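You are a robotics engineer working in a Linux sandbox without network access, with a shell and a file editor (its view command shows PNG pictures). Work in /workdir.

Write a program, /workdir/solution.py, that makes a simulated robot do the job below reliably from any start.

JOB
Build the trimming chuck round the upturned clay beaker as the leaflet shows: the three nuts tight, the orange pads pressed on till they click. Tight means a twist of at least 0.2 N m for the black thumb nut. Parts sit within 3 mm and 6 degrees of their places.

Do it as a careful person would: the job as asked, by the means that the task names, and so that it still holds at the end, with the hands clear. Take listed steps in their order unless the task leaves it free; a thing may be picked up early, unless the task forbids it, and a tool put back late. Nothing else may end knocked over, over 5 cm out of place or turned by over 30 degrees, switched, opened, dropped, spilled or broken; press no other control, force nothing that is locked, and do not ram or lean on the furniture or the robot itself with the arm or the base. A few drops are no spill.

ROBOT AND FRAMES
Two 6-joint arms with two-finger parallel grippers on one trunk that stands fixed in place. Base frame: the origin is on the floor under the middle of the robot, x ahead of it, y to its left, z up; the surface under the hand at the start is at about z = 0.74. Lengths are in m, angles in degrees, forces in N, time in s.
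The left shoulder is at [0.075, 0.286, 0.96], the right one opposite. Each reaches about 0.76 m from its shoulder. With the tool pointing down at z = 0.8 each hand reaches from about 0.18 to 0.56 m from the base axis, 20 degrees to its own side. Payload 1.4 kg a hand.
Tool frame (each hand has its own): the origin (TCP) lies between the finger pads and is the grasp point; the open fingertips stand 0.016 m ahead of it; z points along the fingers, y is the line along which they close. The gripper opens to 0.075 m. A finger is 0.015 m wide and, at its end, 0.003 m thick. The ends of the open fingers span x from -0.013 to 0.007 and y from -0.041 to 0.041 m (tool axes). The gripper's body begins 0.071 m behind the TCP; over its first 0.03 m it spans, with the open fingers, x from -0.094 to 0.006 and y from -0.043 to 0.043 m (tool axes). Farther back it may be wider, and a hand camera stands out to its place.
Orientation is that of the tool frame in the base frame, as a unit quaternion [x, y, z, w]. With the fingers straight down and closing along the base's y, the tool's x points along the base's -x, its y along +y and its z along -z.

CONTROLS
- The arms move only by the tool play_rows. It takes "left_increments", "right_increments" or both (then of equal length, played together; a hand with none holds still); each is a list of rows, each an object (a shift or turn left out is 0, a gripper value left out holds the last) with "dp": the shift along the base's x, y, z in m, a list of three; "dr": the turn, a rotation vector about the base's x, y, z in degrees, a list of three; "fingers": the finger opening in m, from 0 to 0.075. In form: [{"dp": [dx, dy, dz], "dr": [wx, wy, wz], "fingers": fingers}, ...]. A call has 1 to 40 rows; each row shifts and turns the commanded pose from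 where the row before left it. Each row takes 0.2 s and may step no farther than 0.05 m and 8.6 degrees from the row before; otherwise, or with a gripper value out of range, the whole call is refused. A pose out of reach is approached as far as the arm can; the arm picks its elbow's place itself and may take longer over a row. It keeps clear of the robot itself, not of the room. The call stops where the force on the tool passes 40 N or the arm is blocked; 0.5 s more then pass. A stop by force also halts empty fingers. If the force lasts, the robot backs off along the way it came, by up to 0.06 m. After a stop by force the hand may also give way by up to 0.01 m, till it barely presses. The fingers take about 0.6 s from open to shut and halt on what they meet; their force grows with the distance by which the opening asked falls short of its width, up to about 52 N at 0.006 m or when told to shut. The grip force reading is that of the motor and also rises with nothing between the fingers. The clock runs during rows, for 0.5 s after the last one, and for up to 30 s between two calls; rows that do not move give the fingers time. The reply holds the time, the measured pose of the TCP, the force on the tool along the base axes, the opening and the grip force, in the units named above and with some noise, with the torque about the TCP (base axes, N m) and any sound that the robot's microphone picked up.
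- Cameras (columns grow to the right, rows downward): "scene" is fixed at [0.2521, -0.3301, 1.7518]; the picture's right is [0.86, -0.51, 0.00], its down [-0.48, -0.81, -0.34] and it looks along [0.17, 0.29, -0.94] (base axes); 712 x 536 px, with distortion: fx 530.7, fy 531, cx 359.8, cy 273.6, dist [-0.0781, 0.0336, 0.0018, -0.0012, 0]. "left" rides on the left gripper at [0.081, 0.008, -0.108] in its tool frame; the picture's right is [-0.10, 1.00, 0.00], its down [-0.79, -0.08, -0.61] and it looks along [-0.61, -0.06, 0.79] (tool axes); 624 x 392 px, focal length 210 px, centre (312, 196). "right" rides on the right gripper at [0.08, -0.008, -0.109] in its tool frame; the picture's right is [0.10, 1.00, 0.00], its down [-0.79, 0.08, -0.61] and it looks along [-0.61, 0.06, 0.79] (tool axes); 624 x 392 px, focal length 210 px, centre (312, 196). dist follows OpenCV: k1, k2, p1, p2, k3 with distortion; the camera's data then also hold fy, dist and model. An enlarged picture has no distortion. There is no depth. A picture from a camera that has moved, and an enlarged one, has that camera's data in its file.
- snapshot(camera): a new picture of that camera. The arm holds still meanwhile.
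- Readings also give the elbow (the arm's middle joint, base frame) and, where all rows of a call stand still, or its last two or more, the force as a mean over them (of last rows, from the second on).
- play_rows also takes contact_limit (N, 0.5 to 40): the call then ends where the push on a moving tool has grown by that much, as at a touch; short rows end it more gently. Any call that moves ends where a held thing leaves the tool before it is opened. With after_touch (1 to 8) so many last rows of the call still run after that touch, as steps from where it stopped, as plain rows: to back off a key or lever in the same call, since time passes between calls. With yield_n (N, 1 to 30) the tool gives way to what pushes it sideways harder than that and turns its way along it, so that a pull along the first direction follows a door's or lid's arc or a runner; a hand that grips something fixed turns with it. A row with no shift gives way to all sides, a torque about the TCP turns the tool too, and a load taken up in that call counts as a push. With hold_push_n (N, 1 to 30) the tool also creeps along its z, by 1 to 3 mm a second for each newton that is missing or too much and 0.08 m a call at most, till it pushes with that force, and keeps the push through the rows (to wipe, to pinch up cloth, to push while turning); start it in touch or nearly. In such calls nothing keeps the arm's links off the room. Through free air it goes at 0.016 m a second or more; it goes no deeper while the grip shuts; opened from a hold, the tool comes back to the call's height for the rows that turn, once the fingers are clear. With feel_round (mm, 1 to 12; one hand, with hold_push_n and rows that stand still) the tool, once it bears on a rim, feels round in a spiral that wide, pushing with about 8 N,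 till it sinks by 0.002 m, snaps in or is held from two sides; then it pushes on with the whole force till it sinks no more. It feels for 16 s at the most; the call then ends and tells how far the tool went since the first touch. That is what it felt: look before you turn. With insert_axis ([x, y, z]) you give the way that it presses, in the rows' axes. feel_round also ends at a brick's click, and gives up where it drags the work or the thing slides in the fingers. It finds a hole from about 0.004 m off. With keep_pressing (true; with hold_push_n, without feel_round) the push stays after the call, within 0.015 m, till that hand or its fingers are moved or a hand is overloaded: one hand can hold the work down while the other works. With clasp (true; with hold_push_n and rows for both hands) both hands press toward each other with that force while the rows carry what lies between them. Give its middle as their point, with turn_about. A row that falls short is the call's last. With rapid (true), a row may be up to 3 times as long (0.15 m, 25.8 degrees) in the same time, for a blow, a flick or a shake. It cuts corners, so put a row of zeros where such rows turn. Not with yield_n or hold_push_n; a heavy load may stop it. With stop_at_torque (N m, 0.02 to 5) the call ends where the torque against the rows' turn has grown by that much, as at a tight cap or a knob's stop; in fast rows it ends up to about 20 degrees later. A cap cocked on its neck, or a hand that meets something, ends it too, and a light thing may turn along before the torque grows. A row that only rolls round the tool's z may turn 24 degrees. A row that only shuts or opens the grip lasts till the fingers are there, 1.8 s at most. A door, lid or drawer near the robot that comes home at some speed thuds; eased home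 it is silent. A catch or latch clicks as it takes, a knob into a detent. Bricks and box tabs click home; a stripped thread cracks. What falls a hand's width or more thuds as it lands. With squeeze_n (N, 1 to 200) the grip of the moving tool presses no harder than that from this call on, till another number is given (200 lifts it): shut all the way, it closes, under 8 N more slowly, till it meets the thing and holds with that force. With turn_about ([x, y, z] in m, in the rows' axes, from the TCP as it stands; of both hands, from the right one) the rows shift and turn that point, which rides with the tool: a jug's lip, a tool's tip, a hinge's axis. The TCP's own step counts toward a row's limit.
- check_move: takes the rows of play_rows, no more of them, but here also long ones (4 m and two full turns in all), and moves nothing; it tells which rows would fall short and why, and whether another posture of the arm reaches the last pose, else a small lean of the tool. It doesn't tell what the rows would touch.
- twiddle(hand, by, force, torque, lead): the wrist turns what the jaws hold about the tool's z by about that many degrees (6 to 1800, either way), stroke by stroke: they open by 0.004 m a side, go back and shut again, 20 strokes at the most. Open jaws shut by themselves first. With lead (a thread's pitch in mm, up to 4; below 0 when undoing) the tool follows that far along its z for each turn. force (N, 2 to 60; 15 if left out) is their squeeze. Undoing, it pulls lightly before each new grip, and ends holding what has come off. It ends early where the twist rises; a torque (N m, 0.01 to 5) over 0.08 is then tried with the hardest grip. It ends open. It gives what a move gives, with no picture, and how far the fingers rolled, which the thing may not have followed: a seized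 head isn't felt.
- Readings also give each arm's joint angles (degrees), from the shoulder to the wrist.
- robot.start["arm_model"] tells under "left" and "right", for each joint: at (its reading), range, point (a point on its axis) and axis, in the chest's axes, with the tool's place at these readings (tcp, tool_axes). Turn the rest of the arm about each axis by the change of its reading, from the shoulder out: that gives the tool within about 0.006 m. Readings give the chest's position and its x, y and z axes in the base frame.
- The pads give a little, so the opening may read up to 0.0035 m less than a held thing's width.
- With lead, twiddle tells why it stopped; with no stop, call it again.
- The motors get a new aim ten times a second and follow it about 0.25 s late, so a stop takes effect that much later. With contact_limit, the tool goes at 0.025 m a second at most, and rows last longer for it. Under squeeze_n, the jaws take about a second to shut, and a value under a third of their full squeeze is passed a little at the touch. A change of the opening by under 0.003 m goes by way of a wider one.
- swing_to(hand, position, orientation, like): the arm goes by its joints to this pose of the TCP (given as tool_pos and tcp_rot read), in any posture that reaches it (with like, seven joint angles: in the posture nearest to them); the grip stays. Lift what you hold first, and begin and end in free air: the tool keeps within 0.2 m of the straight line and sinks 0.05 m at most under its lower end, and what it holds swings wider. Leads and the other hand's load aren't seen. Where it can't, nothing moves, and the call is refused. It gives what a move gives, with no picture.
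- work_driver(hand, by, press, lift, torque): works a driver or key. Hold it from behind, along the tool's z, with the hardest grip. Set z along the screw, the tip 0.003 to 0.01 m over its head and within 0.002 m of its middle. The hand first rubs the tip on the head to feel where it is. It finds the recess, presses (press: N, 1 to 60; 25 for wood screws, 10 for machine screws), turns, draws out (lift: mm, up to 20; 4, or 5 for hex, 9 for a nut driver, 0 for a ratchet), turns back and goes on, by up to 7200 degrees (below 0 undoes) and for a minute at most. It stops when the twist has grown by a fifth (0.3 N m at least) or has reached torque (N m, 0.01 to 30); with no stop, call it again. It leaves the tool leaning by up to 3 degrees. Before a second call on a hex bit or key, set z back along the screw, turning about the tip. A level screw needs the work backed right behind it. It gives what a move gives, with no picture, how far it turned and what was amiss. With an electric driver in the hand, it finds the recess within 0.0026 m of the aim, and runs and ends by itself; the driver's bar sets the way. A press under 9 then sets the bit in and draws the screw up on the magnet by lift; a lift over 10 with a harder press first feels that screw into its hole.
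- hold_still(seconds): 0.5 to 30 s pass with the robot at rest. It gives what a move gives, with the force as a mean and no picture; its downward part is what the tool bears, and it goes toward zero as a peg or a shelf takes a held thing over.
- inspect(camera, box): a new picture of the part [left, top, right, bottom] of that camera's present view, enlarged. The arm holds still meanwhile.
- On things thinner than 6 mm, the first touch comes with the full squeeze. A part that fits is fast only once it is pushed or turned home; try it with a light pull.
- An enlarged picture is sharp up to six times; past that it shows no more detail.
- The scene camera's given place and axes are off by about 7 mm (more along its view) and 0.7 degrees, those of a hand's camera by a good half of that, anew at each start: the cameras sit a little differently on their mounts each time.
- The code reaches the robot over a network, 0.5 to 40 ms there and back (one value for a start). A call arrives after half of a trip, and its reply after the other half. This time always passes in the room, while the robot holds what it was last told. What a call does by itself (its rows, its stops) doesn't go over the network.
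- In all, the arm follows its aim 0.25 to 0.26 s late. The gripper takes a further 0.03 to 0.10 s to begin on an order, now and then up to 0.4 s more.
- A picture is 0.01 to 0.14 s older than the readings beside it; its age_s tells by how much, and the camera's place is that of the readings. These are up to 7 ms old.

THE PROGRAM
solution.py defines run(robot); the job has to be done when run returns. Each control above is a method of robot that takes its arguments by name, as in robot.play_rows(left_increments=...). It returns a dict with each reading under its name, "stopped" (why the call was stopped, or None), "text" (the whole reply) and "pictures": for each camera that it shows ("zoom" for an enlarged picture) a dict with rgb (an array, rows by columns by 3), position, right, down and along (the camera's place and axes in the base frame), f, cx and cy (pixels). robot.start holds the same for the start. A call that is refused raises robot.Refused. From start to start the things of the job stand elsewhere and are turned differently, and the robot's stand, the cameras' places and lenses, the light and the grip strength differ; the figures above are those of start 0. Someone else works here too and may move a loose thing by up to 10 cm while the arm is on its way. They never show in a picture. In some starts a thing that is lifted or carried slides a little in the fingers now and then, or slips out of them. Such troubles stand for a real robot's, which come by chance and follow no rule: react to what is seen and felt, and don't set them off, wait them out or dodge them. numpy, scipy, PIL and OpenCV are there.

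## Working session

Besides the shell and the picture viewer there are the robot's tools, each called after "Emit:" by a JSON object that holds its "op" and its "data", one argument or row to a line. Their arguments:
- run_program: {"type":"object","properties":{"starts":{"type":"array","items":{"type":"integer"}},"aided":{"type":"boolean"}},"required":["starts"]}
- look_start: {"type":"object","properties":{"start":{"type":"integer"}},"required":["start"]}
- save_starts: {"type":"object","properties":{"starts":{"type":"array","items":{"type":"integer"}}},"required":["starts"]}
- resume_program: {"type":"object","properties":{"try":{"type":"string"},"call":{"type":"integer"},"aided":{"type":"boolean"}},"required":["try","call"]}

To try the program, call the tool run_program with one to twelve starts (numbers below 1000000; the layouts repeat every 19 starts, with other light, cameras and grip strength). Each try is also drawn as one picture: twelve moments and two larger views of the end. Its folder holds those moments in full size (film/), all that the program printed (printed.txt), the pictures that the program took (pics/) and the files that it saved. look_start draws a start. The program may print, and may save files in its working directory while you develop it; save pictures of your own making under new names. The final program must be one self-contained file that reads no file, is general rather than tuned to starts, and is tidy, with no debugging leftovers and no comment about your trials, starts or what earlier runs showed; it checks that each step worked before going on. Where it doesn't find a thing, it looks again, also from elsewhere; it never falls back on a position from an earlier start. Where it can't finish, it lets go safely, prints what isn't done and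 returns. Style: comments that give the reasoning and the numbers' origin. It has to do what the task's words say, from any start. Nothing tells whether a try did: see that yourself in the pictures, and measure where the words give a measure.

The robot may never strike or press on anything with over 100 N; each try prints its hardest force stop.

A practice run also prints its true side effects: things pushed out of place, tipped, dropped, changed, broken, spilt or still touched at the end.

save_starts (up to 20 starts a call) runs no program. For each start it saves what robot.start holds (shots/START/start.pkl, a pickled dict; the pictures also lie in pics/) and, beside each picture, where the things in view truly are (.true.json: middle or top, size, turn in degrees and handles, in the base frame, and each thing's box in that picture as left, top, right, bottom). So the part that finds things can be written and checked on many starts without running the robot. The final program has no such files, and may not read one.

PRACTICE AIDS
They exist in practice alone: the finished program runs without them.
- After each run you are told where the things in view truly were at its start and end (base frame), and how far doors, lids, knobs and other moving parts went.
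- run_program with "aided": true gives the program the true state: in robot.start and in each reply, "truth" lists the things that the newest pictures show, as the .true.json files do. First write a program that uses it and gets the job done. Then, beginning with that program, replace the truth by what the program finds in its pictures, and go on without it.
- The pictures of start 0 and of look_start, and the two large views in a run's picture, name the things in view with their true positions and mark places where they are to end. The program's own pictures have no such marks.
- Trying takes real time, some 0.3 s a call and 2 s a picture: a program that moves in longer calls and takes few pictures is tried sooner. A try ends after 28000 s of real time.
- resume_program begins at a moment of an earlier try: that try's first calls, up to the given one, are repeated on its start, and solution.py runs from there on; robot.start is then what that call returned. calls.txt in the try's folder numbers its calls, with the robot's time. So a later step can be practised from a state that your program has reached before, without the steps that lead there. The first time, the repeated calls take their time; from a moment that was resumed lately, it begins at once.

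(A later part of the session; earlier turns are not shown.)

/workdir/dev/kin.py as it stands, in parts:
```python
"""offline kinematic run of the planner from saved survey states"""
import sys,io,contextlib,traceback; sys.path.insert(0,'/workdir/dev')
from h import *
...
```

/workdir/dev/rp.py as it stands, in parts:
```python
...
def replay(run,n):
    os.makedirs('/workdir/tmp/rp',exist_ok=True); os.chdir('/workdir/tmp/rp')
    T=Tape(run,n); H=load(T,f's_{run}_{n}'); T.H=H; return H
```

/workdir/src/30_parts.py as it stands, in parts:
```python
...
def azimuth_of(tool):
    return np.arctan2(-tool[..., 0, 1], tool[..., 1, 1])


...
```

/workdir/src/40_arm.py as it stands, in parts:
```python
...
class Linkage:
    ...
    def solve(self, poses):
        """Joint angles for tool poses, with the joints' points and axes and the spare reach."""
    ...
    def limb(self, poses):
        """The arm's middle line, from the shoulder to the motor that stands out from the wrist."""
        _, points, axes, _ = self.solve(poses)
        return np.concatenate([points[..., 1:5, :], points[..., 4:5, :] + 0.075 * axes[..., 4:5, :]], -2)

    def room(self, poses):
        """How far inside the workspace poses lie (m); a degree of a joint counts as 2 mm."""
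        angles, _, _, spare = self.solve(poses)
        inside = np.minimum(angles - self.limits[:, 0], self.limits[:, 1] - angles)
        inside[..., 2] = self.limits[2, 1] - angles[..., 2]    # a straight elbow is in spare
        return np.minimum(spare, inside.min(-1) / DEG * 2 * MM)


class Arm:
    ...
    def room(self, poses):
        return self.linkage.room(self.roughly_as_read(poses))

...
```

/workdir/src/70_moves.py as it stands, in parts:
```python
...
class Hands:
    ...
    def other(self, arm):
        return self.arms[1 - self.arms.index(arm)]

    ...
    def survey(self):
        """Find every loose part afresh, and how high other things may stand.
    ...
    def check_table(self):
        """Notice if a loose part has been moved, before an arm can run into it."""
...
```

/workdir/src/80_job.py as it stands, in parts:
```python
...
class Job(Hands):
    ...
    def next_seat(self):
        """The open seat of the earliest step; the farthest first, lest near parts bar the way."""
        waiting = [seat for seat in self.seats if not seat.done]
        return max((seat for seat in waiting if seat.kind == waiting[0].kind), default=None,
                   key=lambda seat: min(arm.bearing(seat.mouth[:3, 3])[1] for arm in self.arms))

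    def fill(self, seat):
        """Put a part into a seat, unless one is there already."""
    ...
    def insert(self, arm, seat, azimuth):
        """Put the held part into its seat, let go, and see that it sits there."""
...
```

```bash
cd /workdir; grep -v -E "^SAVED|stops so far" runs/036_start4/log.txt | awk '/DROP rod at \[ 0.45/{p=1} p' | grep -E "find.*rod|lead|hunted|^!!|^plan|look \{'rod" | grep -v "rd\[0. 0. 0. 0. 0. 0.\] rodd" | awk '/plan pad/{exit} 1' | sed -E "s/ +/ /g;s/'//g" | cut -c1-175 | awk 'NR<8 || (NR>22 && NR<75)'
```

```text
!! DROP rod at [ 0.45 -0.29 0.87] call 950
!! rod 3: forced drop
 find[scene] rod [(0.85, 0.441, -0.412)]
 find[left] rod [(0.94, 0.436, -0.4)]
plan rod 7.99 right 33 -50 85 (3, 0) [ 0.44 -0.41 0.75] [ 0.44 -0.2 0.78]
[1001] look {rod: 0.93} rd[ 0.01 0. -0.26 0.08 -0.12 -0. ] rodd[-0.06 -0.06 0.01 -0.01 0.01 -0.09]
[1003] look {rod: 1.0} rd[ 0.07 -0. -0.45 0.1 -0.16 -0. ] rodd[-0.3 -0.12 0.02 -0.01 0.02 -0.19]
 hunted rod False [ 0.41 -0.34 0.76] 115 173 0.64
[1108] look {rod: 0.6} rd[-0.21 0.1 0.24 0.04 -0. 0.09] rodd[ 0.92 18.28 -2.25 3.85 0.83 1.65]
 hunted rod False loose [ 0.76 -0.01 0.74] 90 -90 0.6
[1110] look {rod: 0.61} rd[-0.44 -0.8 0.71 -0.04 0.2 0.02] rodd[ 3.38 -3.4 0.04 -0. 0.01 2.82]
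 hunted rod False [ 0.49 -0.11 0.8 ] 62 -139 0.61
[1111] look {rod: 0.61} rd[-0.19 0.02 -0.04 0.04 0.04 0.04] rodd[-1.69 -0.56 -0. 0. 0. -0.96]
 hunted rod False [ 0.37 -0.15 0.77] 40 49 0.61
[1113] look {rod: 0.55} rd[ 0.72 -1.09 0.02 -0.15 -0.09 0.04] rodd[-5.53 14.48 -0.3 6.18 -4.45 -7.84]
 hunted rod False loose [ 0.42 -0.45 0.76] 108 74 0.55
 lead rod [ 0.73 -0.06 0.74] [(0.69, 115, 34), (0.69, 62, 3), (0.64, 40, 2), (0.6, 86, 4), (0.56, 40, 2), (0.54, 115, 34)]
 lead rod [ 0.43 -0.49 0.74] [(0.43, 40, 2), (0.36, 115, 34), (0.31, 86, 4), (0.27, 62, 3), (0.26, 40, 2), (0.23, 86, 4)]
 lead rod [ 0.47 -0.11 0.74] [(0.62, 86, 40), (0.45, 40, 2), (0.34, 115, 69), (0.31, 62, 39), (0.29, 40, 38), (0.25, 62, 39)]
 lead rod [ 0.6 -0.2 0.74] [(0.31, 0, 0), (0.26, 40, 2), (0.26, 40, 2), (0.25, 86, 4), (0.19, 86, 4), (0.16, 115, 34)]
[1122] look {rod: 0.54} rd[-0.84 0.5 0.03 0.4 0.15 0.06] rodd[-5.4 4. -0.01 -0.02 -0. 0.28]
 hunted rod False [ 0.75 -0.03 0.75] 86 91 0.54
[1124] look {rod: 0.76} rd[-0.54 -1.58 -0.71 -0.39 0.13 0.19] rodd[ 1. 16.71 0.02 0. -0. -0.85]
 hunted rod True [ 0.42 -0.44 0.75] 86 -93 0.76
!! rod 2: the rod is where no hand can take it
 lead rod [ 0.4 -0.34 0.74] [(0.86, 86, 4), (0.66, 86, 4), (0.6, 40, 2), (0.58, 115, 34), (0.5, 115, 34), (0.43, 62, 3)]
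 lead rod [ 0.73 -0.06 0.74] [(0.78, 115, 34), (0.72, 62, 3), (0.66, 40, 2), (0.58, 86, 4), (0.56, 40, 2), (0.56, 115, 34)]
 lead rod [ 0.4 -0.17 0.74] [(0.6, 40, 2), (0.51, 40, 38), (0.48, 86, 40), (0.45, 40, 38), (0.39, 62, 39), (0.37, 62, 39)]
 lead rod [ 0.44 -0.29 0.74] [(0.31, 86, 4), (0.25, 115, 34), (0.24, 115, 34), (0.22, 40, 2), (0.21, 86, 4), (0.16, 40, 2)]
 lead rod [ 0.43 -0.5 0.74] [(0.43, 40, 2), (0.28, 40, 2), (0.16, 86, 4), (0.16, 115, 34), (0.15, 62, 3), (0.15, 62, 3)]
 lead rod [ 0.47 -0.11 0.74] [(0.93, 0, 36), (0.5, 86, 40), (0.4, 115, 69), (0.33, 62, 39), (0.26, 62, 39), (0.24, 86, 40)]
 lead rod [ 0.6 -0.19 0.74] [(0.32, 40, 2), (0.3, 40, 2), (0.28, 0, 0), (0.24, 86, 4), (0.19, 115, 34), (0.18, 86, 4)]
[1188] look {rod: 0.67} rd[-0.45 -3.2 -6.99 -1.03 0.84 -0.24] rodd[ 2.48 -0.15 0.1 0. 0. -0.68]
 hunted rod True [ 0.43 -0.34 0.75] 86 -10 0.67
plan rod 10.52 right 33 -10 None lying (-56, 0) [ 0.39 -0.34 0.74] [ 0.29 -0.03 0.74]
[1194] look {rod: 0.6} rd[-1.1 0.2 0.21 0.23 -0.03 0.14] rodd[ 1.09 0.46 0.01 -0. 0. 1.84]
[1196] look {rod: 0.55} rd[-0.74 0.71 0.87 0.09 -0.09 -0.02] rodd[ 4. 0.46 0.05 0. 0. -0.24]
[1198] look {rod: 0.64} rd[-0.41 -0.41 0.41 -0.25 -0.03 0.06] rodd[-0.01 -0.56 -0.01 0. 0. 0.33]
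[1201] look {rod: 0.53} rd[-0.19 1.08 0.21 -0.05 0.24 0.26] rodd[-2.78 -0.08 19.75 0.37 3.33 0.8 ]
[1213] look {rod: 0.44} rd[ 0.21 1.06 1.94 0.07 -0.04 0.01] rodd[-1.19 -9.14 -0.05 -0. 0. -2.87]
plan rod 4.3 right -9 57 -27 lying (0, 0) [ 0.29 -0.04 0.74] [ 0.39 -0.13 0.78]
[1215] look {rod: 0.51} rd[ 0.87 -1.32 0.91 -0.07 0.08 0.13] rodd[ 0.54 3.07 -0.01 0. -0. 0.93]
[1217] look {rod: 0.46} rd[ 0.02 -0.01 0.06 -0.01 0.01 -0. ] rodd[-0.25 0.25 -0. 0. -0. 0.25]
!! rod 2: the rod is not where it should be
 lead rod [ 0.3 -0.02 0.74] [(0.79, 86, 4), (0.62, 62, 3), (0.55, 115, 34), (0.52, 40, 2), (0.52, 40, 2), (0.51, 115, 34)]
 lead rod [ 0.73 -0.06 0.74] [(0.78, 115, 34), (0.76, 62, 3), (0.62, 40, 2), (0.58, 86, 4), (0.56, 115, 34), (0.56, 40, 2)]
 lead rod [ 0.4 -0.17 0.74] [(0.52, 40, 38), (0.46, 40, 38), (0.43, 86, 40), (0.41, 62, 39), (0.38, 115, 69), (0.35, 62, 39)]
 lead rod [ 0.44 -0.29 0.74] [(0.33, 40, 2), (0.24, 40, 2), (0.17, 62, 3), (0.15, 62, 3), (0.15, 115, 34), (0.15, 0, 0)]
 lead rod [ 0.48 -0.32 0.74] [(0.69, 86, 4), (0.53, 115, 34), (0.28, 40, 2), (0.24, 62, 3), (0.23, 40, 2), (0.18, 0, 0)]
 lead rod [ 0.43 -0.5 0.74] [(0.46, 40, 2), (0.26, 40, 2), (0.18, 115, 34), (0.16, 62, 3), (0.15, 86, 4), (0.14, 86, 4)]
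 lead rod [ 0.48 -0.25 0.74] [(0.7, 115, 34), (0.54, 40, 38), (0.48, 86, 72), (0.44, 0, 0), (0.4, 62, 71), (0.36, 40, 70)]
 lead rod [ 0.47 -0.11 0.74] [(0.54, 86, 40), (0.39, 115, 69), (0.33, 62, 39), (0.25, 62, 39), (0.23, 115, 69), (0.23, 86, 40)]
[1280] look {rod: 0.82} rd[ 0.42 -0.52 -0. -0.19 0.2 0.01] rodd[ 2.08 0.15 0.03 0.01 -0.01 -0.73]
 hunted rod True [ 0.3 -0.01 0.75] 86 -122 0.82
plan rod 4.84 left -9 -122 -46 lying (0, 0) [0.32 0.02 0.74] [ 0.39 -0.13 0.78]
[1288] look {rod: 0.77} ld[ 1.33 -1.4 -0.07 0.1 -0.15 -0.17] rodd[ 0.84 -1.61 0.02 -0. 0. -1.69]
[1290] look {rod: 0.76} ld[ 0.13 -0.21 -1.35 -0.09 0.05 0.01] rodd[-0.86 -0.49 0.06 -0.01 0.01 0.07]
[1292] look {rod: 0.71} ld[ 0.08 -0.08 -0.51 -0. 0. 0. ] rodd[-0.25 0.16 0.04 -0.01 0. -0.17]
[1296] look {rod: 0.96} ld[ 1.81 0.06 0.18 0.16 -0. 0.2 ] rodd[ 1.07 -0.21 24.6 0.2 0.24 0.82]
```

```bash
cd /workdir; grep -v -E "^SAVED|stops so far" runs/036_start3/log.txt | grep -B4 -m3 "arm was blocked" | sed -E "s/ +/ /g;s/'//g" | cut -c1-175; grep -B5 -m1 "robot's body" runs/036_start4/log.txt | sed -E "s/ +/ /g;s/'//g" | cut -c1-175; ls runs/036_start4/N*; grep SAVED runs/036_start4/log.txt | cut -d' ' -f5 | tr '\n' ' '
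```

```text
[2032] look {nut: 0.4} rd[0. 0. 0. 0. 0. 0.] nutd[0. 0. 0. 0. 0. 0.]
[2032] look {nut: 0.3} rd[0. 0. 0. 0. 0. 0.] nutd[0. 0. 0. 0. 0. 0.]
[2032] look {nut: 0.49} rd[-0.26 0.08 -0.61 -0.06 0.02 0.06] nutd[-0.19 -0.52 0.01 0. 0. -1.06]
 hunted nut False [ 0.72 -0.17 0.75] 90 -27 0.49
!! note stopped in row 12 (right hand): the arm was blocked; the commanded pose is now the measured one
--
[2202] look {nut: 0.33} rd[0. 0. 0. 0. 0. 0.] nutd[0. 0. 0. 0. 0. 0.]
[2202] look {nut: 0.29} rd[0. 0. 0. 0. 0. 0.] nutd[0. 0. 0. 0. 0. 0.]
[2202] look {nut: 0.44} rd[-1.25 0.89 -0.79 0.01 0.14 0.16] nutd[ 3.59 -2.85 3.8 0.51 1.04 0.53]
 hunted nut False loose [ 0.72 -0.17 0.76] 91 -26 0.44
!! note stopped in row 11 (right hand): the arm was blocked; the commanded pose is now the measured one
--
[2701] look {nut: 0.42} rd[0. 0. 0. 0. 0. 0.] nutd[0. 0. 0. 0. 0. 0.]
[2701] look {nut: 0.48} rd[0. 0. 0. 0. 0. 0.] nutd[0. 0. 0. 0. 0. 0.]
[2701] look {nut: 0.51} rd[ 0.18 0.86 -0.08 0.06 -0. -0.03] nutd[-0.81 -0.01 1.09 2.26 3.58 4.53]
 hunted nut False loose [ 0.72 -0.17 0.75] 94 -20 0.51
!! note stopped in row 12 (right hand): the arm was blocked; the commanded pose is now the measured one
[564] look {pad: 0.99} padd[0. 0. 0. 0. 0. 0.]
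[565] look {pad: 0.99} padd[0. 0. 0. 0. 0. 0.]
[566] look {pad: 0.98} padd[0. 0. 0. 0. 0. 0.]
[567] look {spinner: 0.94} spinnerd[0. 0. 0. 0. 0. 0.]
plan pin 0.64 right 12 -70 25 (0, 0) [ 0.26 -0.39 0.74] [ 0.43 -0.15 0.76]
!! note right hand out of reach, approached as far as the arm can: row 6 (row 6: the arm would meet the robots body; short by 0.011 m and 7.0 degrees)
runs/036_start4/N0787_beaker.jpg
runs/036_start4/N1098_rod.jpg
runs/036_start4/N1116_rod.jpg
runs/036_start4/N1179_rod.jpg
runs/036_start4/N1270_rod.jpg
88 113 197 245 287 354 374 451 492 527 561 572 646 683 722 739 790 851 868 895 937 955 996 1036 1044 1124 1131 1188 1222 1280 1323 1342 1364 1401 1439 1473 1490 1508 
```

```bash
cd /workdir; grep -E "SAVED|blocked" runs/036_start3/log.txt | cut -c1-40 | tail -14 | tr '\n' ' '; grep -A6 "^2032 " runs/036_start3/calls.txt; cat > tmp/q.py <<'E'
import sys; sys.path.insert(0,'/workdir/dev')
from rp import *
import lib,io,contextlib
E=sys.stderr
def d(a,p): return f"{p[:3,3]} az {azimuth_of(p)/DEG:.0f} pitch {np.arctan2(-p[2,0],-p[2,2])/DEG:.0f} room {a.room(p)/MM:.0f} q {np.round(a.linkage.solve(p)[0]/DEG)} elbow {a.linkage.limb(p)[1]}"
H=replay('036_start4',561)
fo=Arm.follow
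def f(a,way,fingers=None):
    print(a.side,'from',d(a,a.pose),file=E)
    for p in way: print('   ',d(a,p),file=E)
    raise Desync
Arm.follow=f
with contextlib.redirect_stdout(io.StringIO()):
    try: H.check_table(); H.fill(H.next_seat())
    except Desync as e: print(e,file=E)
E
python tmp/q.py
```

```text
SAVED s_036_start3_1856 at call 1856 !! note stopped in row 12 (right hand):  SAVED s_036_start3_2036 at call 2036 !! note stopped in row 11 (right hand):  SAVED s_036_start3_2206 at call 2206 SAVED s_036_start3_2513 at call 2513 SAVED s_036_start3_2522 at call 2522 !! note stopped in row 12 (right hand):  SAVED s_036_start3_2705 at call 2705 !! note stopped in row 2 (right hand): t SAVED s_036_start3_2884 at call 2884 !! note stopped in row 11 (right hand):  SAVED s_036_start3_3053 at call 3053 !! note stopped in row 13 (right hand):  2032 1092.8 s inspect
2033 1097.6 s play_rows
2034 1098.5 s play_rows
2035 1099.4 s play_rows
2036 1101.4 s play_rows
2037 1102.5 s play_rows
2038 1107.3 s play_rowsright from [ 0.21 -0.26  0.98] az 47 pitch 33 room 46 q [  2. -42. 133.  66.  67. -41.] elbow [-0.1  -0.3   1.15]
    [ 0.22 -0.26  0.98] az 40 pitch 32 room 52 q [  2. -42. 134.  62.  71. -33.] elbow [-0.1  -0.31  1.15]
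    [ 0.22 -0.27  0.97] az 33 pitch 30 room 58 q [  3. -42. 135.  60.  75. -26.] elbow [-0.1  -0.31  1.16]
    [ 0.23 -0.28  0.96] az 25 pitch 29 room 63 q [  3. -41. 136.  57.  79. -20.] elbow [-0.09 -0.31  1.16]
    [ 0.23 -0.28  0.96] az 18 pitch 28 room 67 q [  2. -39. 137.  55.  83. -14.] elbow [-0.09 -0.31  1.16]
    [ 0.24 -0.29  0.95] az 11 pitch 26 room 71 q [  2. -38. 138.  54.  86.  -8.] elbow [-0.08 -0.3   1.17]
    [ 0.24 -0.3   0.94] az 3 pitch 25 room 71 q [  0. -35. 138.  52.  89.  -3.] elbow [-0.07 -0.3   1.18]
    [ 0.24 -0.31  0.94] az -4 pitch 24 room 70 q [ -1. -33. 139.  51.  91.   3.] elbow [-0.06 -0.3   1.18]
    [ 0.25 -0.31  0.93] az -11 pitch 22 room 70 q [ -3. -30. 139.  49.  93.   8.] elbow [-0.05 -0.29  1.19]
    [ 0.25 -0.32  0.92] az -19 pitch 21 room 70 q [ -5. -28. 139.  48.  95.  13.] elbow [-0.04 -0.29  1.19]
    [ 0.25 -0.33  0.91] az -26 pitch 20 room 70 q [ -8. -25. 139.  47.  96.  17.] elbow [-0.03 -0.29  1.2 ]
    [ 0.26 -0.34  0.91] az -33 pitch 19 room 71 q [-10. -22. 138.  47.  97.  22.] elbow [-0.02 -0.29  1.2 ]
    [ 0.26 -0.35  0.9 ] az -41 pitch 17 room 71 q [-13. -19. 138.  46.  98.  27.] elbow [-0.   -0.29  1.21]
    [ 0.26 -0.36  0.89] az -48 pitch 16 room 72 q [-16. -16. 138.  45.  98.  31.] elbow [ 0.01 -0.29  1.21]
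    [ 0.26 -0.37  0.89] az -55 pitch 15 room 73 q [-19. -14. 137.  45.  99.  36.] elbow [ 0.02 -0.29  1.22]
    [ 0.26 -0.38  0.88] az -63 pitch 13 room 74 q [-22. -11. 137.  44.  99.  40.] elbow [ 0.03 -0.29  1.22]
    [ 0.26 -0.39  0.87] az -70 pitch 12 room 75 q [-25.  -8. 136.  44.  98.  44.] elbow [ 0.04 -0.29  1.22]
    [ 0.26 -0.39  0.87] az -70 pitch 12 room 75 q [-25.  -8. 136.  44.  98.  44.] elbow [ 0.04 -0.29  1.22]
    [ 0.26 -0.39  0.86] az -70 pitch 12 room 70 q [-25.  -7. 139.  39.  98.  44.] elbow [ 0.05 -0.3   1.22]
    [ 0.26 -0.39  0.84] az -70 pitch 12 room 66 q [-25.  -5. 141.  35.  98.  44.] elbow [ 0.06 -0.3   1.22]
    [ 0.26 -0.39  0.83] az -70 pitch 12 room 62 q [-25.  -2. 143.  31.  98.  44.] elbow [ 0.07 -0.3   1.22]
```

View /workdir/runs/036_start4/N1098_rod.jpg

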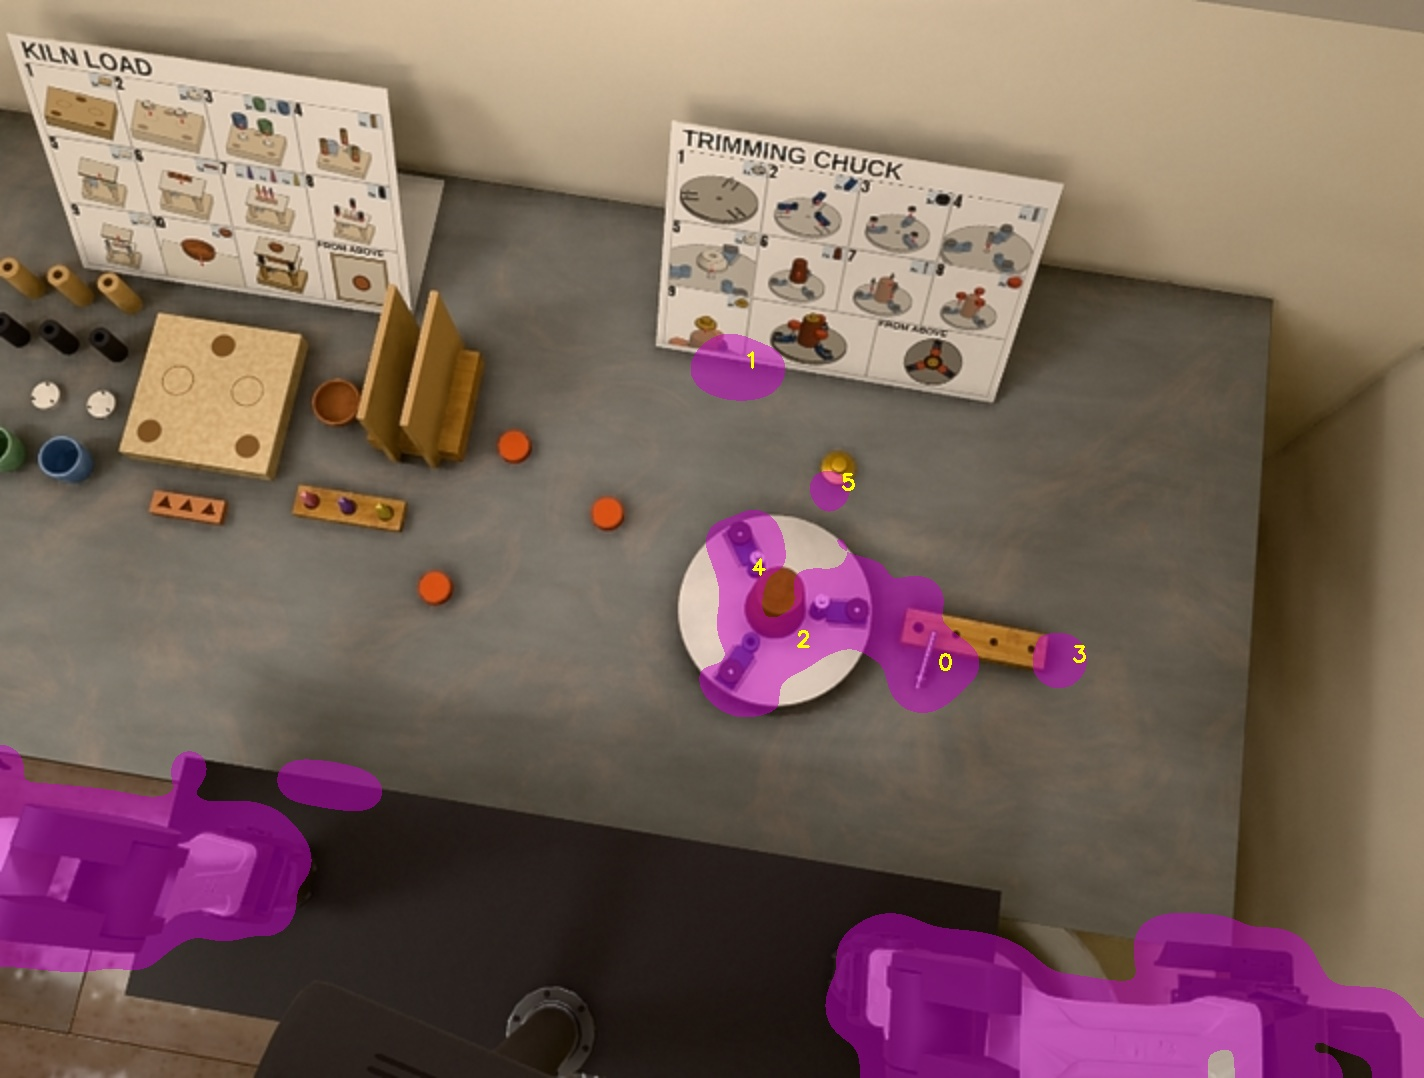

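```bash
cd /workdir; cat > tmp/q.py <<'E'
import sys; sys.path.insert(0,'/workdir/dev')
from rp import *
import lib,io,contextlib
E=sys.stderr
def d(a,p): return f"{p[:3,3]} az {azimuth_of(p)/DEG:.0f} pitch {np.arctan2(-p[2,0],-p[2,2])/DEG:.0f} room {a.room(p)/MM:.0f} q {np.round(a.linkage.solve(p)[0]/DEG)} cam {(p@a.mount)[:3,3]}"
H=replay('036_start3',1856)
lib.__dict__['JOLTS']=JOLTS[:0]
fo=Arm.follow
def f(a,way,fingers=None):
    if H.robot.n>=2025:
        print(H.robot.n,a.side,'from',d(a,a.pose),[sys._getframe(i).f_code.co_name for i in (1,2,3)],'other',d(H.other(a),H.other(a).pose),file=E)
        if H.robot.n>=2032:
            for p in way[:16]: print('   ',d(a,p),file=E)
            raise Desync
    fo(a,way,fingers)
Arm.follow=f
with contextlib.redirect_stdout(io.StringIO()):
    try: H.survey()
    except Desync as e: print(e,file=E)
E
python tmp/q.py
```

```text
2025 right from [ 0.31 -0.38  1.  ] az -18 pitch 30 room 74 q [-18. -20. 119.  51.  91.  -0.] cam [ 0.19 -0.35  1.06] ['travel', 'face', 'face_both'] other [0.08 0.56 1.  ] az 85 pitch 10 room 38 q [-85.  -2. 101.  71.  90.   0.] cam [0.06 0.46 1.09]
2030 right from [ 0.08 -0.56  1.  ] az -85 pitch 10 room 32 q [-85.  -2. 101.  71.  90.   0.] cam [ 0.07 -0.46  1.1 ] ['take_post', 'hunt', 'survey'] other [0.08 0.56 1.  ] az 85 pitch 10 room 38 q [-85.  -2. 101.  71.  90.   0.] cam [0.06 0.46 1.09]
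2032 right from [ 0.66 -0.22  0.81] az 48 pitch 45 room 1 q [  1.  64.  53.  29.  59. -36.] cam [ 0.57 -0.33  0.83] ['take_post', 'hunt', 'survey'] other [0.08 0.56 1.  ] az 85 pitch 10 room 38 q [-85.  -2. 101.  71.  90.   0.] cam [0.06 0.46 1.09]
    [ 0.66 -0.22  0.82] az 48 pitch 48 room 9 q [  1.  61.  58.  25.  57. -35.] cam [ 0.57 -0.33  0.84]
    [ 0.65 -0.22  0.83] az 48 pitch 48 room 14 q [  1.  58.  61.  25.  57. -35.] cam [ 0.56 -0.33  0.85]
    [ 0.65 -0.22  0.85] az 48 pitch 48 room 12 q [  1.  57.  59.  28.  57. -35.] cam [ 0.56 -0.33  0.87]
    [ 0.61 -0.22  0.85] az 46 pitch 45 room 46 q [  2.  47.  76.  21.  60. -33.] cam [ 0.52 -0.32  0.87]
    [ 0.57 -0.21  0.85] az 44 pitch 43 room 79 q [  4.  39.  89.  17.  63. -31.] cam [ 0.48 -0.31  0.88]
    [ 0.54 -0.21  0.85] az 42 pitch 40 room 111 q [  5.  32. 100.  14.  67. -29.] cam [ 0.44 -0.3   0.88]
    [ 0.5  -0.21  0.85] az 40 pitch 38 room 139 q [  7.  25. 110.  12.  70. -27.] cam [ 0.4  -0.3   0.89]
    [ 0.46 -0.21  0.85] az 38 pitch 35 room 130 q [  8.  19. 118.  11.  73. -25.] cam [ 0.36 -0.29  0.89]
    [ 0.42 -0.21  0.85] az 36 pitch 33 room 114 q [ 10.  13. 126.  12.  76. -22.] cam [ 0.32 -0.29  0.9 ]
    [ 0.42 -0.21  0.85] az 36 pitch 33 room 114 q [ 10.  13. 126.  12.  76. -22.] cam [ 0.32 -0.29  0.9 ]
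    [ 0.42 -0.21  0.83] az 36 pitch 33 room 111 q [ 10.  15. 127.   8.  76. -22.] cam [ 0.32 -0.29  0.89]
```

```bash
cd /workdir; wc -l src/*.py; ls dev; ls runs | tail -12
```

```text
   218 src/10_geom.py
   217 src/20_fit.py
   221 src/30_parts.py
   242 src/40_arm.py
   252 src/50_room.py
   180 src/60_eyes.py
   271 src/65_survey.py
   611 src/70_moves.py
   414 src/80_job.py
  2626 total
__pycache__
build.py
ctx.sh
d1.py
dims.py
ed.py
h.py
h2.py
h3.py
head.txt
ins.py
kf.py
kin.py
kin0.py
lib.py
m1.py
m2.py
m3.py
m4.py
m5.py
mont.py
rp.py
stub_drop.py
stub_full.py
stub_land.py
stub_notight.py
sv.py
t1.py
t10.py
t2.py
t3.py
t4.py
t5.py
t6.py
t7.py
t8.py
t9.py
x.py
034_start38
034_start47
034_start49
034_start52
035_start24
035_start25
035_start27
035_start31
036_start1
036_start2
036_start3
036_start4
```

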